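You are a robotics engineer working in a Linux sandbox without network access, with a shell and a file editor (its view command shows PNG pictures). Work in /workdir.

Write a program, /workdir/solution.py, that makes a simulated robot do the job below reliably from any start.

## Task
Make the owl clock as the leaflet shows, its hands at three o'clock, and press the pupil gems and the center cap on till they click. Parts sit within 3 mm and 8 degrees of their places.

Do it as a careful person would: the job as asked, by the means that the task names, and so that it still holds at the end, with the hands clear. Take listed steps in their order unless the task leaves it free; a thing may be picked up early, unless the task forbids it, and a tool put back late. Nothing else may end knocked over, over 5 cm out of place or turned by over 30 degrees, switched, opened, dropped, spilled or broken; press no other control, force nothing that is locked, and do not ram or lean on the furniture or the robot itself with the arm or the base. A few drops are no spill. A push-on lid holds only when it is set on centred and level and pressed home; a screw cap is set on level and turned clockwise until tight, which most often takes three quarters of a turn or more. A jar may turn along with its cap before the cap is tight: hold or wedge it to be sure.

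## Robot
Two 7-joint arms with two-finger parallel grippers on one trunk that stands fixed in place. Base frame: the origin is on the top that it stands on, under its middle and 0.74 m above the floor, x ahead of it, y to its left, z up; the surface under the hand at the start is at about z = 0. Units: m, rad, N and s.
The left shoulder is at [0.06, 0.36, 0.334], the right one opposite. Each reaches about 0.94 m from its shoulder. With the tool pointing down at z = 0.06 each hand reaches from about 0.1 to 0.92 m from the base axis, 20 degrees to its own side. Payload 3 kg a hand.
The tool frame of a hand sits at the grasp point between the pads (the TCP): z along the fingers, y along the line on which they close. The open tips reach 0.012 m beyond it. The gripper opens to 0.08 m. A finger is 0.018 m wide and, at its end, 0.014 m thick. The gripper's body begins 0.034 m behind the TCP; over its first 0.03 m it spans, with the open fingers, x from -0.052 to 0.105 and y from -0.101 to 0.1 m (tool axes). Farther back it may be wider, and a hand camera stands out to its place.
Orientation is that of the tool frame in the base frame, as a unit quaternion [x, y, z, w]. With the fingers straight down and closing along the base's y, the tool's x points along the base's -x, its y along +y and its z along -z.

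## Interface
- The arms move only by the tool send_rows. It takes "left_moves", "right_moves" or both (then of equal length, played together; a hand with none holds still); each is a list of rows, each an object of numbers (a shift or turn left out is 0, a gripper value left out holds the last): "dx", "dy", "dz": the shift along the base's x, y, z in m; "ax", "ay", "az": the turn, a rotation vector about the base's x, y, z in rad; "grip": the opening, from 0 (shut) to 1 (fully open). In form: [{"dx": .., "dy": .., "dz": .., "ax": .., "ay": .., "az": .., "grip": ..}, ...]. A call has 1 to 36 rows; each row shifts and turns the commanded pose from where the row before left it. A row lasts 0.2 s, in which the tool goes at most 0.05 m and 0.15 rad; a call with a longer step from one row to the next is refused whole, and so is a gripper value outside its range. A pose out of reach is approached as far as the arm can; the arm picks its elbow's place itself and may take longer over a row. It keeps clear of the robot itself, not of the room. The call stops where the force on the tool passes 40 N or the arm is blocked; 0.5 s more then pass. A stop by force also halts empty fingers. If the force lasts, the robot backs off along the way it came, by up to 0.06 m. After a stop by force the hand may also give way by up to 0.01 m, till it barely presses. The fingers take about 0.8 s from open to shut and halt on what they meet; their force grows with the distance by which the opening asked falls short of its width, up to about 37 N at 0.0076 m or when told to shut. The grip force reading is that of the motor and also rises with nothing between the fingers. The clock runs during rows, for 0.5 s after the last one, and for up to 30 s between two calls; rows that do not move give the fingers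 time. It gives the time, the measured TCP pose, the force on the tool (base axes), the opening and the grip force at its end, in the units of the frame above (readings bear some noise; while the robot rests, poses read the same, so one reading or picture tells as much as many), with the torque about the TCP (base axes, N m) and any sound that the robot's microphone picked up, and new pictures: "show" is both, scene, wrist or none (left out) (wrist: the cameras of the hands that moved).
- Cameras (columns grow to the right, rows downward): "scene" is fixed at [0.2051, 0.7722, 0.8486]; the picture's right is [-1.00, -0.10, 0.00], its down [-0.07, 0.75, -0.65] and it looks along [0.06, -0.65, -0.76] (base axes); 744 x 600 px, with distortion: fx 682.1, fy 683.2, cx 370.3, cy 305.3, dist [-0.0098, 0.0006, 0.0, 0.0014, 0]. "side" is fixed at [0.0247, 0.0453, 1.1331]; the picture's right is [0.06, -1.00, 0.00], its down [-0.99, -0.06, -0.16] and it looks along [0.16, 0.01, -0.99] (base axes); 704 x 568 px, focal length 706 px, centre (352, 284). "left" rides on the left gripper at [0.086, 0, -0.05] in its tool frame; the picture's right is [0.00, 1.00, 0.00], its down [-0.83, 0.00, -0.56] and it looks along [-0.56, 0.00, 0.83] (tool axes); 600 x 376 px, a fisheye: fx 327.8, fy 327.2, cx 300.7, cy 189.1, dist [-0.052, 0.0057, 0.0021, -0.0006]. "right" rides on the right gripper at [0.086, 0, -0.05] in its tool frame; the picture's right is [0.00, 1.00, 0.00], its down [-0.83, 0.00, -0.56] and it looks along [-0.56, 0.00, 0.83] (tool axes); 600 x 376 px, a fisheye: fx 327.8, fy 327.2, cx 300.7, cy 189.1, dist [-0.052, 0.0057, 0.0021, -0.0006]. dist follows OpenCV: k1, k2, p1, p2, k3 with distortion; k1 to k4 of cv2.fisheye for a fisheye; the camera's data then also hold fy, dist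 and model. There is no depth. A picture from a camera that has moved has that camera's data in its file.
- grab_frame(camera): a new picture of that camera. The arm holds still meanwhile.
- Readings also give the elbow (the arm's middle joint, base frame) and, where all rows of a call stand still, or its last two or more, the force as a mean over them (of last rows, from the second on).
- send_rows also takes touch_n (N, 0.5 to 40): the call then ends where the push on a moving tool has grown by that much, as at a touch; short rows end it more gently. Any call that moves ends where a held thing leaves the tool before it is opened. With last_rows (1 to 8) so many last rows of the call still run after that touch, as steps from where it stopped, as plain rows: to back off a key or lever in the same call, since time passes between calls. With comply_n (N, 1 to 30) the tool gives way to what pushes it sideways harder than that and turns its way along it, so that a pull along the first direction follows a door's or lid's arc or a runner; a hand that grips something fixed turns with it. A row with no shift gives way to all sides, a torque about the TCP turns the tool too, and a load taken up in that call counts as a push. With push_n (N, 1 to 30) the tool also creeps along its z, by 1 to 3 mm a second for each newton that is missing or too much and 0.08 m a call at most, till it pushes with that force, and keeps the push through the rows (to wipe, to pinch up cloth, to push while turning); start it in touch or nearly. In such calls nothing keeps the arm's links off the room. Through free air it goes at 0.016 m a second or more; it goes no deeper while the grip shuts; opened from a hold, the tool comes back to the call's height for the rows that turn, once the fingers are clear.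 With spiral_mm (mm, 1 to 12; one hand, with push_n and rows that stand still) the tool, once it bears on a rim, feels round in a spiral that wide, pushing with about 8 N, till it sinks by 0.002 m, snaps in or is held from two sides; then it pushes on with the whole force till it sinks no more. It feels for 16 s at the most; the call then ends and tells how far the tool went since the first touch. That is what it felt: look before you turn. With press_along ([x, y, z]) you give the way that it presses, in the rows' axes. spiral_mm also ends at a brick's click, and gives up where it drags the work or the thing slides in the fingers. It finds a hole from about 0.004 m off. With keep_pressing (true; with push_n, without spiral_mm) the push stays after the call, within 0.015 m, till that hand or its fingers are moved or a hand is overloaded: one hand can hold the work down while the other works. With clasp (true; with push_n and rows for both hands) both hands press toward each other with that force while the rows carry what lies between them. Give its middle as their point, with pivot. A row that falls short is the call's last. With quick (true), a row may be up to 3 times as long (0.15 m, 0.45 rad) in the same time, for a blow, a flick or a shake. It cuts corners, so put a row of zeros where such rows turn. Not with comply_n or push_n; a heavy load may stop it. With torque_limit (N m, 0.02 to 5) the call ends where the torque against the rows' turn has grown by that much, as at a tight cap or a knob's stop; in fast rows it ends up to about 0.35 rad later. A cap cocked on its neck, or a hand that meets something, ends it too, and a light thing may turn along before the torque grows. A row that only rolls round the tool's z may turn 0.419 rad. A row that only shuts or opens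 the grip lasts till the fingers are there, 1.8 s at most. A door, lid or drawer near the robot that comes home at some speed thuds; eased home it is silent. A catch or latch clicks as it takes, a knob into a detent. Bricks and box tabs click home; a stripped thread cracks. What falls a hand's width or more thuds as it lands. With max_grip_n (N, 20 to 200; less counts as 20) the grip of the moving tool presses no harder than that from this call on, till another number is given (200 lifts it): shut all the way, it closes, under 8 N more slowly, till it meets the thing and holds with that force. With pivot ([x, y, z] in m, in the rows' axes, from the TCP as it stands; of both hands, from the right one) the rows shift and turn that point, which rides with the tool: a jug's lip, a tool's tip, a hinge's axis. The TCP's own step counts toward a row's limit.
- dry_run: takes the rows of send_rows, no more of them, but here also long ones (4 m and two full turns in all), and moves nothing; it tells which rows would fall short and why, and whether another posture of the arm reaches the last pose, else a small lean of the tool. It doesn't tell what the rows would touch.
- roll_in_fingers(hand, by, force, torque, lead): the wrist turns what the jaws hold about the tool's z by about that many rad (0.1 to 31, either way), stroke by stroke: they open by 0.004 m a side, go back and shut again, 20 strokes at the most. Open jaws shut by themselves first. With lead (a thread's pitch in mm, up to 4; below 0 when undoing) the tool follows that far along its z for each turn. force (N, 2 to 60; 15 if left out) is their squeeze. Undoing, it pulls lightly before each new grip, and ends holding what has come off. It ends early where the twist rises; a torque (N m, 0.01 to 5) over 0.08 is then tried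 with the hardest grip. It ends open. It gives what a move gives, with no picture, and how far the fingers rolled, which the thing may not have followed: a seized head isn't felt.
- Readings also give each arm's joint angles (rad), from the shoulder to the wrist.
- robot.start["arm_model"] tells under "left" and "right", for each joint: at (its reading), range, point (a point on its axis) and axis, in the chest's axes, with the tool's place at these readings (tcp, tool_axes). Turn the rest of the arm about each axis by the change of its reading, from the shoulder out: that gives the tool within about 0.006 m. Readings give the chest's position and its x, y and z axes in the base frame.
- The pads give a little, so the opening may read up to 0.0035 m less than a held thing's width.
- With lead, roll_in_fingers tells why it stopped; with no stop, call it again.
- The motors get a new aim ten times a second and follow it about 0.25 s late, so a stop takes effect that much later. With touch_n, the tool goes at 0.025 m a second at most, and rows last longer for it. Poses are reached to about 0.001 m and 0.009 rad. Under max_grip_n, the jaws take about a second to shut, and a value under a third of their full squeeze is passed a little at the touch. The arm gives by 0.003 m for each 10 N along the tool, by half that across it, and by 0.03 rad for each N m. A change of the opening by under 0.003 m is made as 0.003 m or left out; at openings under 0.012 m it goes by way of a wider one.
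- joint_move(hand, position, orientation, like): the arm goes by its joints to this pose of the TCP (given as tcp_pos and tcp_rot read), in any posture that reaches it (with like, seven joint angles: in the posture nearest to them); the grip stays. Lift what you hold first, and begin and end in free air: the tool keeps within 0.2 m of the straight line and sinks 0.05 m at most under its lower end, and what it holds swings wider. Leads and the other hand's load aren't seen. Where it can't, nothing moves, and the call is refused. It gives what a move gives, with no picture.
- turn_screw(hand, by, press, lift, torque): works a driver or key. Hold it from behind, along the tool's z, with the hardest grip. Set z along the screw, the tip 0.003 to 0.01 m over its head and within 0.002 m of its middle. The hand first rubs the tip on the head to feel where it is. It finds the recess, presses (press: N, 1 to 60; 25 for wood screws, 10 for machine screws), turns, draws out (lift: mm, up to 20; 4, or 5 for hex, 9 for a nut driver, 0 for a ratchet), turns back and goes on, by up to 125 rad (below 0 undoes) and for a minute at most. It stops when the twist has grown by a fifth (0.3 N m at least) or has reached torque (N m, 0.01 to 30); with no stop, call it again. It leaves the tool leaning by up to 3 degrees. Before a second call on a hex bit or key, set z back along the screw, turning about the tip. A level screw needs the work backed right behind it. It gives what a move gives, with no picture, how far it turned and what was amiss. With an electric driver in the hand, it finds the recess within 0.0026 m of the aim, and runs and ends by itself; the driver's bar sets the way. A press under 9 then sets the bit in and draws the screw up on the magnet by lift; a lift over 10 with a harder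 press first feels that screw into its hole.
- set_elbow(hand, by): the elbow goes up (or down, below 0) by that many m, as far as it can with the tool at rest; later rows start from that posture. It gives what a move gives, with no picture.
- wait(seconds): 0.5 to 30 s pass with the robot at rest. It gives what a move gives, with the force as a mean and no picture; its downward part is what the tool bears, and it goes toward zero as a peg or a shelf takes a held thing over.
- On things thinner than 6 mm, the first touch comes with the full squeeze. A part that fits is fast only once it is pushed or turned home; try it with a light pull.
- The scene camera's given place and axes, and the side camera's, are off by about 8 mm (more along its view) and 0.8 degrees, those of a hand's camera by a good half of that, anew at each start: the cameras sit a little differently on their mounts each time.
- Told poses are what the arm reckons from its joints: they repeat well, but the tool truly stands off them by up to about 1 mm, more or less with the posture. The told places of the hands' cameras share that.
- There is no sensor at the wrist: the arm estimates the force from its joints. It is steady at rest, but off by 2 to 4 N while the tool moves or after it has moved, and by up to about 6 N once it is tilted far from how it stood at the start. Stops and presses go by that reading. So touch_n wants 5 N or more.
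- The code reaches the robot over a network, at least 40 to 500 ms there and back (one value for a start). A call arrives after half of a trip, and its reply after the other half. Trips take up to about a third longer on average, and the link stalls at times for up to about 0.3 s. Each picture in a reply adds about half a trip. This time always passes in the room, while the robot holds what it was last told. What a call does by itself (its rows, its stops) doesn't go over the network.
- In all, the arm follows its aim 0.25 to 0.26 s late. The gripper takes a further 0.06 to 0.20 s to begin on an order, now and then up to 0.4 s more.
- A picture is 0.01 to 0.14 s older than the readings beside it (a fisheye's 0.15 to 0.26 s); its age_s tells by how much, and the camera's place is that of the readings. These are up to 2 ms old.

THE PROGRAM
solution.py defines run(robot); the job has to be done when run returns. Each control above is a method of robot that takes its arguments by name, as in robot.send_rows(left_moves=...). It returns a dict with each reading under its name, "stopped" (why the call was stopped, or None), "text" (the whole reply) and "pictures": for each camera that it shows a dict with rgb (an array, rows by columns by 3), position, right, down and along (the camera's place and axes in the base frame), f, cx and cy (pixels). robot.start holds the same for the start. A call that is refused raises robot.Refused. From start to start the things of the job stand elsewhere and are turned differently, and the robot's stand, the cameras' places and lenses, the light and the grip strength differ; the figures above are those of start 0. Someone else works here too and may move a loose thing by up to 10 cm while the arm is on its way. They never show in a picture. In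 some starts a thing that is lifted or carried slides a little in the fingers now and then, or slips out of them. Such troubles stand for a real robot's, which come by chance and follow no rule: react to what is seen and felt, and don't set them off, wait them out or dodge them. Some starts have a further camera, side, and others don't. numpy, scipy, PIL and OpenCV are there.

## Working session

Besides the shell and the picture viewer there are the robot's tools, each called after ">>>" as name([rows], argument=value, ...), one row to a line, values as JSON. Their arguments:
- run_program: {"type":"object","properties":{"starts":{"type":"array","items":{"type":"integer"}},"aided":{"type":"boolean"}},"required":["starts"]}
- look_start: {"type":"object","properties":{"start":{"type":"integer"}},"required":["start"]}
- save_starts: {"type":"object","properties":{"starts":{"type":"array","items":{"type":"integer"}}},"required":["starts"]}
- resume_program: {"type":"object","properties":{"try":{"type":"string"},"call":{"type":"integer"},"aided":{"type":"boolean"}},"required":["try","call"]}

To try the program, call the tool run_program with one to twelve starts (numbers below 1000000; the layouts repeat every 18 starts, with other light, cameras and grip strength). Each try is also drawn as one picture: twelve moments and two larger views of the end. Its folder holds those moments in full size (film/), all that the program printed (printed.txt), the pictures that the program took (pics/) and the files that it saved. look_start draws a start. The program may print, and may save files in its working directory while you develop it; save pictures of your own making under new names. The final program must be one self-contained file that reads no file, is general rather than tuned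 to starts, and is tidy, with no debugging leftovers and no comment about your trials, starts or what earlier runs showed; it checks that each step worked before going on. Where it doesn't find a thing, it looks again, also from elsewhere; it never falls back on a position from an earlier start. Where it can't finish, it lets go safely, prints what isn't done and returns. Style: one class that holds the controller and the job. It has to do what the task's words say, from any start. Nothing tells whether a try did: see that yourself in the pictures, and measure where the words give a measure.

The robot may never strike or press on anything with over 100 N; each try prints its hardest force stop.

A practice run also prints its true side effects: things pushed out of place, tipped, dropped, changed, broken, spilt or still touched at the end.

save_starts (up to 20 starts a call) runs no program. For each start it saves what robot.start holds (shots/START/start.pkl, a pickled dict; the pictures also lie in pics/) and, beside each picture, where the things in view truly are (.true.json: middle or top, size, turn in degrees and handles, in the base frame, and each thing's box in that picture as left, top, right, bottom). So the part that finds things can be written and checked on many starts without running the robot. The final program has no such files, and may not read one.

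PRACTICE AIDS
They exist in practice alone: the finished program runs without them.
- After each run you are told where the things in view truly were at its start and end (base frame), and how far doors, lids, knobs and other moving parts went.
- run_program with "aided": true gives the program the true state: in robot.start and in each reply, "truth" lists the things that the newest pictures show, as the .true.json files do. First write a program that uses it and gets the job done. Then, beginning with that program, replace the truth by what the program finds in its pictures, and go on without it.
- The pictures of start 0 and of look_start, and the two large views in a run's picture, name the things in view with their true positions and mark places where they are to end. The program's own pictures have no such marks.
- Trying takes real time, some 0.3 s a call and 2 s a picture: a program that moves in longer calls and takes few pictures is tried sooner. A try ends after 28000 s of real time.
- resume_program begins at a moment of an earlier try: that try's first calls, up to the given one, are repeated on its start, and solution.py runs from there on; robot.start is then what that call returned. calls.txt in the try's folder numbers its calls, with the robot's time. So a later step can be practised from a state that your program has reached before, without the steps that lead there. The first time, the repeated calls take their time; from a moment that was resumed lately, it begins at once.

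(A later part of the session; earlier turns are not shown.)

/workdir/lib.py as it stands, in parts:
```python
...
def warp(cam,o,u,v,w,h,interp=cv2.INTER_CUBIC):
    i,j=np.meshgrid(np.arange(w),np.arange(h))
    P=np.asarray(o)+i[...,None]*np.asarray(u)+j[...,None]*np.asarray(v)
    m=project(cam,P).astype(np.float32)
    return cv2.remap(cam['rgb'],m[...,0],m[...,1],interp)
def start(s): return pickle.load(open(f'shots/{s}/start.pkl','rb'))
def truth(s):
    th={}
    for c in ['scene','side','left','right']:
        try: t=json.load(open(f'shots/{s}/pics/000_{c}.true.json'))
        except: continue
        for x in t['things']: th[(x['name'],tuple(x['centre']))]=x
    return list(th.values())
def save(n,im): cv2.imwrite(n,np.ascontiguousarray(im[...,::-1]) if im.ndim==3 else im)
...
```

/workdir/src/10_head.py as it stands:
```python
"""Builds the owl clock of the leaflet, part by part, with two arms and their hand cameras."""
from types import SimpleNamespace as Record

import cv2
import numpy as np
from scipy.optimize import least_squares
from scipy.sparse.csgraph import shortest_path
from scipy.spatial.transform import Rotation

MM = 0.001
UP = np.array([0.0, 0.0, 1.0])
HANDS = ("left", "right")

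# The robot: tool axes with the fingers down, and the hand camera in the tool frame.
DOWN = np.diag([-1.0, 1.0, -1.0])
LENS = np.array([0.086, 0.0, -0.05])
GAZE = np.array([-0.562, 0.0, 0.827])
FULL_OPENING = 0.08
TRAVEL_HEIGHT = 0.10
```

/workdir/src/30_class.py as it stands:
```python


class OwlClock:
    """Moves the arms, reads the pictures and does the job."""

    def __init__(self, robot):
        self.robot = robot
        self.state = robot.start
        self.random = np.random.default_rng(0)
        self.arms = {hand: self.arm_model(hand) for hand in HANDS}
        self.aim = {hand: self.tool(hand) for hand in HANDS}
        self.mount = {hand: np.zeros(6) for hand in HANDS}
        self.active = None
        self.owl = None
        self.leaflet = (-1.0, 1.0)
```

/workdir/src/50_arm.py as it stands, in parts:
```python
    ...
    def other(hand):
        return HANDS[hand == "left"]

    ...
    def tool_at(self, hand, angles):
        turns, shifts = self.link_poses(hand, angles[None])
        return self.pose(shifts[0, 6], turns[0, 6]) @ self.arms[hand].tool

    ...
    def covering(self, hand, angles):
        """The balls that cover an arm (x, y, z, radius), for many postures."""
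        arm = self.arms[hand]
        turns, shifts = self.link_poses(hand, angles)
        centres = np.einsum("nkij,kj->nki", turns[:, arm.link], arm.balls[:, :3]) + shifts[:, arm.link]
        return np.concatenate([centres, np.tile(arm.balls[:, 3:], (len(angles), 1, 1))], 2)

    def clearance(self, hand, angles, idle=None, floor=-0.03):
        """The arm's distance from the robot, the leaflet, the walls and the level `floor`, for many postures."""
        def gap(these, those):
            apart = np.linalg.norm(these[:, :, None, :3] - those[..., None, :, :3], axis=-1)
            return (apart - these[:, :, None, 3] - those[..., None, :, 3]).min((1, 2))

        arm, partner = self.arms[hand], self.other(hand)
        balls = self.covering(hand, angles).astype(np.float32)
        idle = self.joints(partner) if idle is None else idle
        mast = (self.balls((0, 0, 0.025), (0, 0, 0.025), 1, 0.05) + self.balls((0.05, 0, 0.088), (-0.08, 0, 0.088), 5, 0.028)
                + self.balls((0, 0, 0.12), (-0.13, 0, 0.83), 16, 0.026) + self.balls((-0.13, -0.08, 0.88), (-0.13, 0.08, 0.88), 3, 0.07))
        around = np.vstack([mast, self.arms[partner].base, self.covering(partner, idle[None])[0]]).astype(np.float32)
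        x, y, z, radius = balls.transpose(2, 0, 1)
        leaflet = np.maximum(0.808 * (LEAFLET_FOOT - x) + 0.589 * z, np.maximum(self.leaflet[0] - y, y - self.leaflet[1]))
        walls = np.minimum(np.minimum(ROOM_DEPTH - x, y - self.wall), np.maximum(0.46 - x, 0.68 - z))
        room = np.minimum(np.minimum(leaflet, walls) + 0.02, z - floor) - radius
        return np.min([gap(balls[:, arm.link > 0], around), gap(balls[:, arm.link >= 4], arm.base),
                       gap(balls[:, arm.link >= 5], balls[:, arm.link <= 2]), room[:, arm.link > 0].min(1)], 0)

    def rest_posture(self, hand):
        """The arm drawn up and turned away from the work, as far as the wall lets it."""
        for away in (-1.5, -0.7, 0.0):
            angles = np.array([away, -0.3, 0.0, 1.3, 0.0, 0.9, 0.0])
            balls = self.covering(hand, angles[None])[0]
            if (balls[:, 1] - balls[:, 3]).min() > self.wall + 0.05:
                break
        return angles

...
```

```bash
cd /workdir; cat src/60_move.py; cat /tmp/g1.py; cat lib.py
```

```text
    # ------------------------------------------------------------------ moving

    def tool(self, hand):
        return self.pose(self.state[hand + "_tcp_pos"], Rotation.from_quat(self.state[hand + "_tcp_rot"]).as_matrix())

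    def joints(self, hand):
        return np.array(self.state[hand + "_joint angles"])

    def opening(self, hand):
        return self.state[hand + "_opening"]

    def rows(self, hand, goal, stride=0.04):
        """Rows that lead the commanded pose straight to the goal."""
        way = self.offset(self.aim[hand], goal)
        count = int(min(36, max(np.linalg.norm(way[:3]) / stride, np.linalg.norm(way[3:]) / 0.12) + 1))
        return [dict(zip(("dx", "dy", "dz", "ax", "ay", "az"), map(float, way / count)))] * count

    def send(self, hand, rows, goal=None, **options):
        """Plays rows; true if they ran through and the tool stands at the goal."""
        self.state = self.robot.send_rows(**{hand + "_moves": rows}, **options)
        arrived = (goal is not None and not self.state["stopped"]
                   and np.linalg.norm(self.offset(self.tool(hand), goal) * [1, 1, 1, 0.1, 0.1, 0.1]) < 4 * MM)
        self.aim[hand] = goal if arrived else self.tool(hand)
        return arrived

    def glide(self, hand, goal, stride=0.04, **options):
        return self.send(hand, self.rows(hand, goal, stride), goal, **options)

    def jaws(self, hand, width, **options):
        self.send(hand, [{"grip": float(np.clip(width / FULL_OPENING, 0, 1))}], self.aim[hand], **options)

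    def route(self, hand, goal):
        """Postures that lead the arm to the goal on clear straight lines in joint space, or None."""
        start = self.joints(hand)
        ends = np.array([start, goal])
        lifted = [self.moved(self.tool_at(hand, angles), shift) for angles in ends
                  for shift in ((0, 0, 0.06), (0.05, 0, 0.15), (0.12, 0, 0.1))]
        near = self.solve(hand, np.array(lifted), np.repeat(ends, 3, 0))[0]
        between = start + (goal - start) * self.random.uniform(0, 1, (150, 7)) + self.random.normal(0, 0.4, (150, 7)) - [0, 0.3, 0, 0.3, 0, 0, 0]
        nodes = np.vstack([ends, near, np.clip(between, *(self.arms[hand].range + [0.1, -0.1]).T)])
        room = self.clearance(hand, nodes, floor=0.05)
        needed = min(0.03, room[0] - 0.004, room[1] - 0.004)
        nodes = nodes[room > needed]
        length = np.linalg.norm((nodes[:, None] - nodes) * [1, 1, 1, 1, 0.5, 0.5, 0.2], axis=2) + 0.5
        lowest = min(TRAVEL_HEIGHT, self.tool(hand)[2, 3], self.tool_at(hand, goal)[2, 3]) - 0.012
        for _ in range(300):
            distance, previous = shortest_path(length, indices=1, return_predecessors=True)
            if np.isinf(distance[0]):
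                break
            path = [0]
            while path[-1] != 1:
                path.append(previous[path[-1]])
            for a, b in zip(path, path[1:]):
                line = np.linspace(nodes[a], nodes[b], int(12 * length[a, b]))
                turns, shifts = self.link_poses(hand, line)
                height = (turns[:, 6] @ self.arms[hand].tool[:3, 3] + shifts[:, 6])[:, 2]
                if self.clearance(hand, line, floor=0.05).min() < needed or height.min() < lowest:
                    length[a, b] = length[b, a] = np.inf
                    break
            else:
                return nodes[path[1:]]
        return None

    def swing(self, hand, goal):
        """Takes the arm to a posture through free air; false if the robot finds no way there."""
        for _ in range(3):
            path = self.route(hand, goal)
            if path is None:
                continue
            try:
                for node in path:
                    start = self.joints(hand)
                    pieces = int(np.abs((node - start) * [1, 1, 1, 1, 0.7, 0.7, 0.2]).max() / 1.1) + 1
                    for angles in np.linspace(start, node, pieces + 1)[1:]:
                        pose = self.tool_at(hand, angles)
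                        self.state = self.robot.joint_move(
                            hand=hand, position=pose[:3, 3].tolist(), like=angles.tolist(),
                            orientation=Rotation.from_matrix(pose[:3, :3]).as_quat().tolist())
                        self.aim[hand] = self.tool(hand) if self.state["stopped"] else pose
                        if self.state["stopped"]:
                            return False
                return True
            except self.robot.Refused as refusal:
                self.trace("refused", refusal)
        return False

    def rise(self, hand):
        """Lifts the tool straight up to the height at which it travels."""
        if self.aim[hand][2, 3] < TRAVEL_HEIGHT - 0.005:
            self.glide(hand, self.moved(self.aim[hand], UP * (TRAVEL_HEIGHT - self.aim[hand][2, 3])), 0.025)

    def park(self, hand):
        self.rise(hand)
        if np.abs(self.joints(hand) - self.rest_posture(hand)).max() > 0.3:
            self.swing(hand, self.rest_posture(hand))

    def travel(self, hand, angles):
        """Brings this arm to a posture, with the other one out of its way."""
        self.park(self.other(hand))
        self.active = hand
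        self.rise(hand)
        return self.swing(hand, angles)
import pickle,time
LEAFLET_FOOT=0.495; ROOM_DEPTH=0.68
class Dev(OwlClock):
    def trace(s,*a): print('%.0f'%s.state['time_s'],*a)
    def shot(s,h,tag):
        s.state=s.robot.wait(seconds=0.5)
        r=s.robot.grab_frame(camera=h)
        s.shots.append(dict(cam=r['pictures'][h],hand=h,tag=tag,tool=s.tool(h),opening=s.opening(h),truth=r.get('truth')))
    def view(s,hands,P,dist,yaws,pitches,tag):
        poses=[]
        for y in yaws:
            for p in pitches:
                R=s.turn(z=y)@DOWN@s.turn(y=p); poses.append(s.pose(P-R@(GAZE*dist+LENS),R))
        poses=np.array(poses); opts=[]
        for h in hands:
            q,c=s.postures(h,poses); c=c+np.where(poses[:,2,3]<0.07,np.inf,0)+(0 if h==s.active else 1)
            opts+=[(c[i],h,q[i],i) for i in range(len(c)) if np.isfinite(c[i])]
        for c,h,q,i in sorted(opts,key=lambda o:o[0])[:3]:
            t=time.time(); ok=s.travel(h,q)
            s.trace(tag,h,round(c,2),np.round(q,2),ok,'dq %.2f'%np.abs(s.joints(h)-q).max(),s.state['stopped'],round(time.time()-t,1))
            if ok: s.shot(h,tag); return s.heading(poses[i]@s.pose(axes=DOWN))
        s.trace(tag,'NO VIEW',len(opts))
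    def main(s):
        s.shots=[]; T=s.robot.start['truth']; s.T=T
        body=[t for t in T if 'body' in t['name']][0]; c=np.array(body['centre'])
        s.wall=c[1]-0.71
        for h in HANDS: s.glide(h,s.pose([0.42,0.3*np.sign(s.arms[h].point[0,1]),0.36],DOWN))
        for h in HANDS:
            sg=np.sign(s.arms[h].point[0,1])
            s.view([h],np.array([0.32,c[1],0]),0.42,[0,-sg*0.5],[0.45],'survey')
            s.view([h],np.array([0.32,c[1]+sg*0.25,0]),0.42,[0,-sg*0.5,sg*0.5],[0.45],'survey')
            s.view([h],np.array([0.12,-sg*0.12,0]),0.35,[sg*np.pi/2,-sg*np.pi/2],[0.45],'survey')
            D=c+[-0.034,0,0]
            for y,d,p in ((0,0.22,0.35),(1.3,0.15,0.1),(-1.3,0.15,0.1),(-sg*2.3,0.2,0.3)):
                s.view([h],D,d,[y-0.3,y,y+0.3],[p,p+0.2],'dial')
        for t in sorted(T,key=lambda t:t['centre'][1]):
            if any(k in t['name'] for k in('body','leaflet','board')): continue
            P=np.array(t['centre'])
            y=s.view(HANDS,P,0.17,np.arange(-3,3.2,0.5),[0.1,0.35,0.6],t['name'])
            if y is not None: s.view(HANDS,P,0.15,np.r_[y+np.arange(1,2.2,0.3),y-np.arange(1,2.2,0.3)],[0,0.2],t['name'])
        pickle.dump((s.shots,T),open('shots.pkl','wb'))
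def run(robot): Dev(robot).main()
import numpy as np, cv2, json, pickle
def project(cam,P):
    P=np.asarray(P,float)
    d=P-np.asarray(cam['position'])
    x=d@np.asarray(cam['right']);y=d@np.asarray(cam['down']);z=d@np.asarray(cam['along'])
    k=cam.get('dist')
    if cam.get('model')=='fisheye':
        r=np.hypot(x,y)+1e-12; t=np.arctan2(r,z); t2=t*t
        td=t*(1+t2*(k[0]+t2*(k[1]+t2*(k[2]+t2*k[3]))))
        a=x/r*td;b=y/r*td
    else:
        a=x/z;b=y/z
        if k is not None:
            r2=a*a+b*b; g=1+k[0]*r2+k[1]*r2*r2+k[4]*r2**3
            a,b=a*g+2*k[2]*a*b+k[3]*(r2+2*a*a), b*g+k[2]*(r2+2*b*b)+2*k[3]*a*b
    return np.stack([cam['f']*a+cam['cx'],cam.get('fy',cam['f'])*b+cam['cy']],-1)
def warp(cam,o,u,v,w,h,interp=cv2.INTER_CUBIC):
    i,j=np.meshgrid(np.arange(w),np.arange(h))
    P=np.asarray(o)+i[...,None]*np.asarray(u)+j[...,None]*np.asarray(v)
    m=project(cam,P).astype(np.float32)
    return cv2.remap(cam['rgb'],m[...,0],m[...,1],interp)
def start(s): return pickle.load(open(f'shots/{s}/start.pkl','rb'))
def truth(s):
    th={}
    for c in ['scene','side','left','right']:
        try: t=json.load(open(f'shots/{s}/pics/000_{c}.true.json'))
        except: continue
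        for x in t['things']: th[(x['name'],tuple(x['centre']))]=x
    return list(th.values())
def save(n,im): cv2.imwrite(n,np.ascontiguousarray(im[...,::-1]) if im.ndim==3 else im)
from scipy.spatial.transform import Rotation as Rot
def corrected(cam,x):
    M=np.array([cam['right'],cam['down'],cam['along']],float).T
    u,_,vt=np.linalg.svd(M);M=u@vt
    c=dict(cam); c['position']=np.asarray(cam['position'])+M@x[:3]
    M=M@Rot.from_rotvec(x[3:6]).as_matrix()
    c['right'],c['down'],c['along']=M.T
    return c
def rz(a): return Rot.from_rotvec([0,0,a]).as_matrix()
```

```bash
cd /workdir; python3 - <<'E'
import re
p='src/50_arm.py'; t=open(p).read()
t=t.replace("np.maximum(0.46 - x, 0.68 - z))","np.maximum(SHELF_FRONT - x, SHELF_BOTTOM - z))")
t=t.replace("""        for away in (-1.5, -0.7, 0.0):
            angles = np.array([away, -0.3, 0.0, 1.3, 0.0, 0.9, 0.0])""","""        for away in (-1.2, -0.8, -0.4, -0.15, 0.0):
            angles = np.array([away, -0.6, 0.0, 2.6, 0.0, 1.14, -np.pi / 2])""")
open(p,'w').write(t)
p='src/10_head.py'; t=open(p).read()
t+="""
# The room: where the leaflet, the front wall and its shelf begin, and the right wall's distance from the owl.
LEAFLET_FOOT = 0.495
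ROOM_DEPTH = 0.68
SHELF_FRONT, SHELF_BOTTOM = 0.37, 0.66
WALL_DISTANCE = 0.71
"""
open(p,'w').write(t)
p='src/30_class.py'; t=open(p).read()
t=t.rstrip('\n')+"\n        self.wall = -0.53\n"
open(p,'w').write(t)
E
cat > build.sh <<'E'
#!/bin/bash
# usage: build.sh [dev.py]  -> solution.py
cd /workdir; cat src/[0-8]*.py > /tmp/core.py
if [ -n "$1" ]; then cat /tmp/core.py "$@" > solution.py; else cat /tmp/core.py src/9*.py > solution.py; fi
E
chmod +x build.sh; mkdir -p dev; cp /tmp/g1.py /tmp/cal.py /tmp/peg.py dev/; sed -i '/^LEAFLET_FOOT/d' dev/g1.py; ./build.sh dev/g1.py
python3 - <<'E'
import sys; sys.path[:0]=['/workdir','/tmp']
from lib import *; from core import *
class R: pass
r=R(); r.start=start(1); o=OwlClock(r)
for w in (-0.53,-0.63,-0.73,-0.78):
    o.wall=w
    for h in HANDS:
        q=o.rest_posture(h); b=o.covering(h,q[None])[0]
        print(w,h,q[0],o.tool_at(h,q)[:3,3].round(3),(b[:,:3]+b[:,3:]).max(0).round(2),(b[:,:3]-b[:,3:]).min(0).round(2),o.clearance(h,q[None],o.rest_posture(o.other(h))).round(3))
P=[]
for s in range(18):
    T=truth(s); b=[t for t in T if 'body' in t['name']]; 
    for t in T:
        if not any(k in t['name'] for k in('body','leaflet','board')): P.append([*t['centre'],t['centre'][1]-b[0]['centre'][1]])
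P=np.array(P); print(P.min(0),P.max(0),len(P))
print(truth(0)[:3])
E
```

```text
-0.53 left -1.2 [0.191 0.697 0.35 ] [0.27 0.8  0.76] [-0.09  0.13  0.27] [0.116]
-0.53 right 0.0 [ 0.421 -0.36   0.35 ] [ 0.53 -0.23  0.76] [-0.18 -0.48  0.27] [0.06]
-0.63 left -1.2 [0.191 0.697 0.35 ] [0.27 0.8  0.76] [-0.09  0.13  0.27] [0.116]
-0.63 right -0.15 [ 0.417 -0.414  0.35 ] [ 0.52 -0.23  0.76] [-0.18 -0.53  0.27] [0.06]
-0.73 left -1.2 [0.191 0.697 0.35 ] [0.27 0.8  0.76] [-0.09  0.13  0.27] [0.116]
-0.73 right -0.4 [ 0.393 -0.501  0.35 ] [ 0.49 -0.21  0.76] [-0.16 -0.61  0.27] [0.06]
-0.78 left -1.2 [0.191 0.697 0.35 ] [0.27 0.8  0.76] [-0.09  0.13  0.27] [0.116]
-0.78 right -0.8 [ 0.312 -0.619  0.35 ] [ 0.4  -0.17  0.76] [-0.12 -0.71  0.27] [0.06]
[ 0.035 -0.35   0.005 -0.349] [0.465 0.457 0.016 0.342] 216
[{'name': 'owl clock body', 'centre': [0.325, 0.08, 0.036], 'size': [0.183, 0.251, 0.053], 'yaw': -90.0, 'tilt': 0, 'foot_top_z': [0.009, 0.062], 'box': [463, -135, 640, 80]}, {'name': 'owl wing', 'centre': [0.368, 0.422, 0.01], 'size': [0.033, 0.108, 0.009], 'yaw': 105.0, 'tilt': 18, 'foot_top_z': [-0.003, 0.023]}, {'name': 'yellow eye disc', 'centre': [0.408, -0.059, 0.014], 'size': [0.052, 0.052, 0.009], 'yaw': -165.0, 'tilt': 0, 'foot_top_z': [0.009, 0.018], 'box': [473, -38, 527, 18]}]
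```

```bash
cd /workdir; python3 - <<'E'
from lib import *
S,T=pickle.load(open('runs/005_start1/shots.pkl','rb'))
print([(i,s['tag'],s['hand'][0]) for i,s in enumerate(S)])
ims=[s['cam']['rgb'] for s in S if s['tag']=='survey'][:4]
while len(ims)<4: ims.append(ims[0]*0)
save('/tmp/v/a.png',np.vstack([np.hstack(ims[:2]),np.hstack(ims[2:4])]))
E
```

```text
[(0, 'survey', 'l'), (1, 'survey', 'l'), (2, 'survey', 'l'), (3, 'dial', 'l'), (4, 'dial', 'l'), (5, 'dial', 'l'), (6, 'dial', 'l'), (7, 'survey', 'r'), (8, 'survey', 'r'), (9, 'dial', 'r'), (10, 'dial', 'r'), (11, 'dial', 'r'), (12, 'dial', 'r'), (13, 'minute hand', 'r'), (14, 'minute hand', 'l'), (15, 'owl wing', 'l'), (16, 'owl wing', 'l'), (17, 'center cap', 'l'), (18, 'center cap', 'l'), (19, 'yellow eye disc', 'l'), (20, 'yellow eye disc', 'l'), (21, 'hour hand', 'l'), (22, 'hour hand', 'l'), (23, 'owl beak', 'l'), (24, 'owl beak', 'l'), (25, 'owl foot', 'l'), (26, 'owl foot', 'l'), (27, 'pupil gem', 'l'), (28, 'pupil gem', 'l'), (29, 'pupil gem', 'l'), (30, 'pupil gem', 'l'), (31, 'teal eye disc', 'l'), (32, 'teal eye disc', 'l'), (33, 'owl wing', 'l'), (34, 'owl wing', 'l'), (35, 'owl foot', 'l'), (36, 'owl foot', 'r')]
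```

View /tmp/v/a.png

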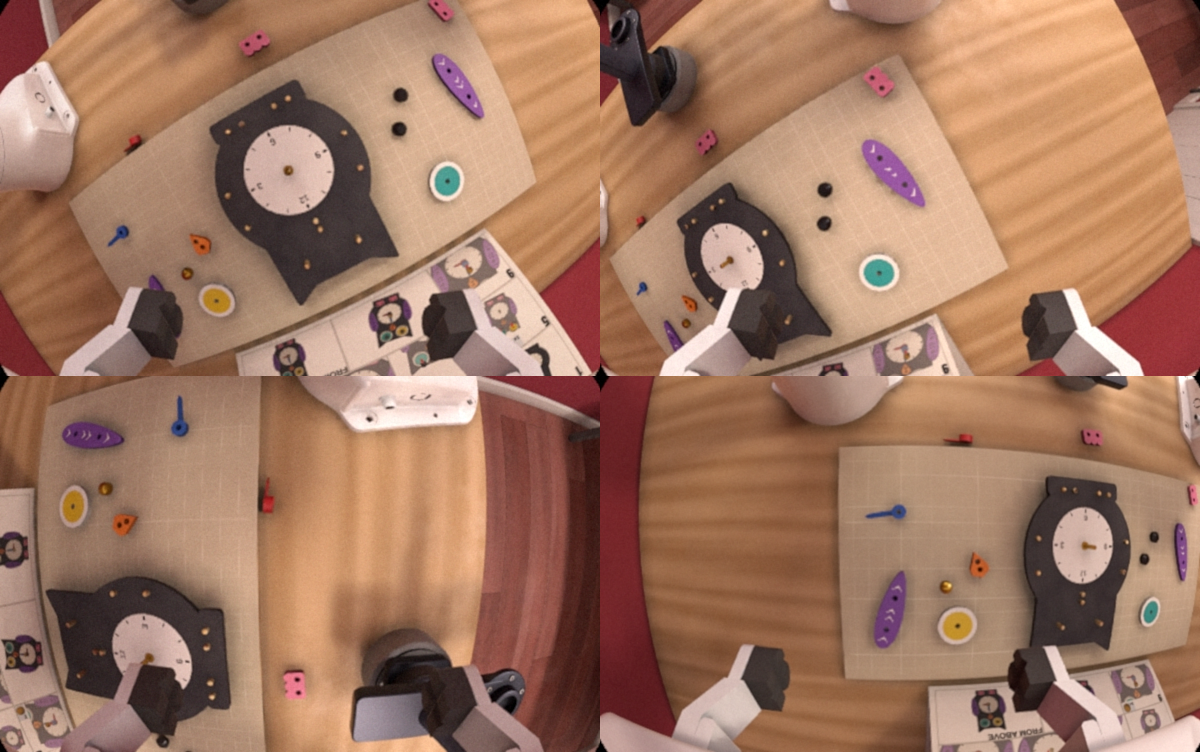

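```bash
cd /workdir; python3 - <<'E'
from lib import *
ims=[]
for s in range(18):
    st=start(s); c=st['pictures']['scene']
    ims.append(warp(c,[0.62,0.55,0.01],[0,-0.003,0],[-0.003,0,0],333,210))
    print(s,list(st['pictures']),end='; ')
save('/tmp/v/a.png',np.vstack([np.hstack(ims[i:i+4]) for i in (0,4,8,12)]))
E
```

```text
0 ['scene', 'right', 'left', 'side']; 1 ['scene', 'right', 'left', 'side']; 2 ['scene', 'right', 'left', 'side']; 3 ['scene', 'right', 'left', 'side']; 4 ['scene', 'right', 'left', 'side']; 5 ['scene', 'right', 'left', 'side']; 6 ['scene', 'right', 'left', 'side']; 7 ['scene', 'right', 'left', 'side']; 8 ['scene', 'right', 'left', 'side']; 9 ['scene', 'right', 'left', 'side']; 10 ['scene', 'right', 'left', 'side']; 11 ['scene', 'right', 'left', 'side']; 12 ['scene', 'right', 'left', 'side']; 13 ['scene', 'right', 'left', 'side']; 14 ['scene', 'right', 'left', 'side']; 15 ['scene', 'right', 'left', 'side']; 16 ['scene', 'right', 'left', 'side']; 17 ['scene', 'right', 'left', 'side']; 
```

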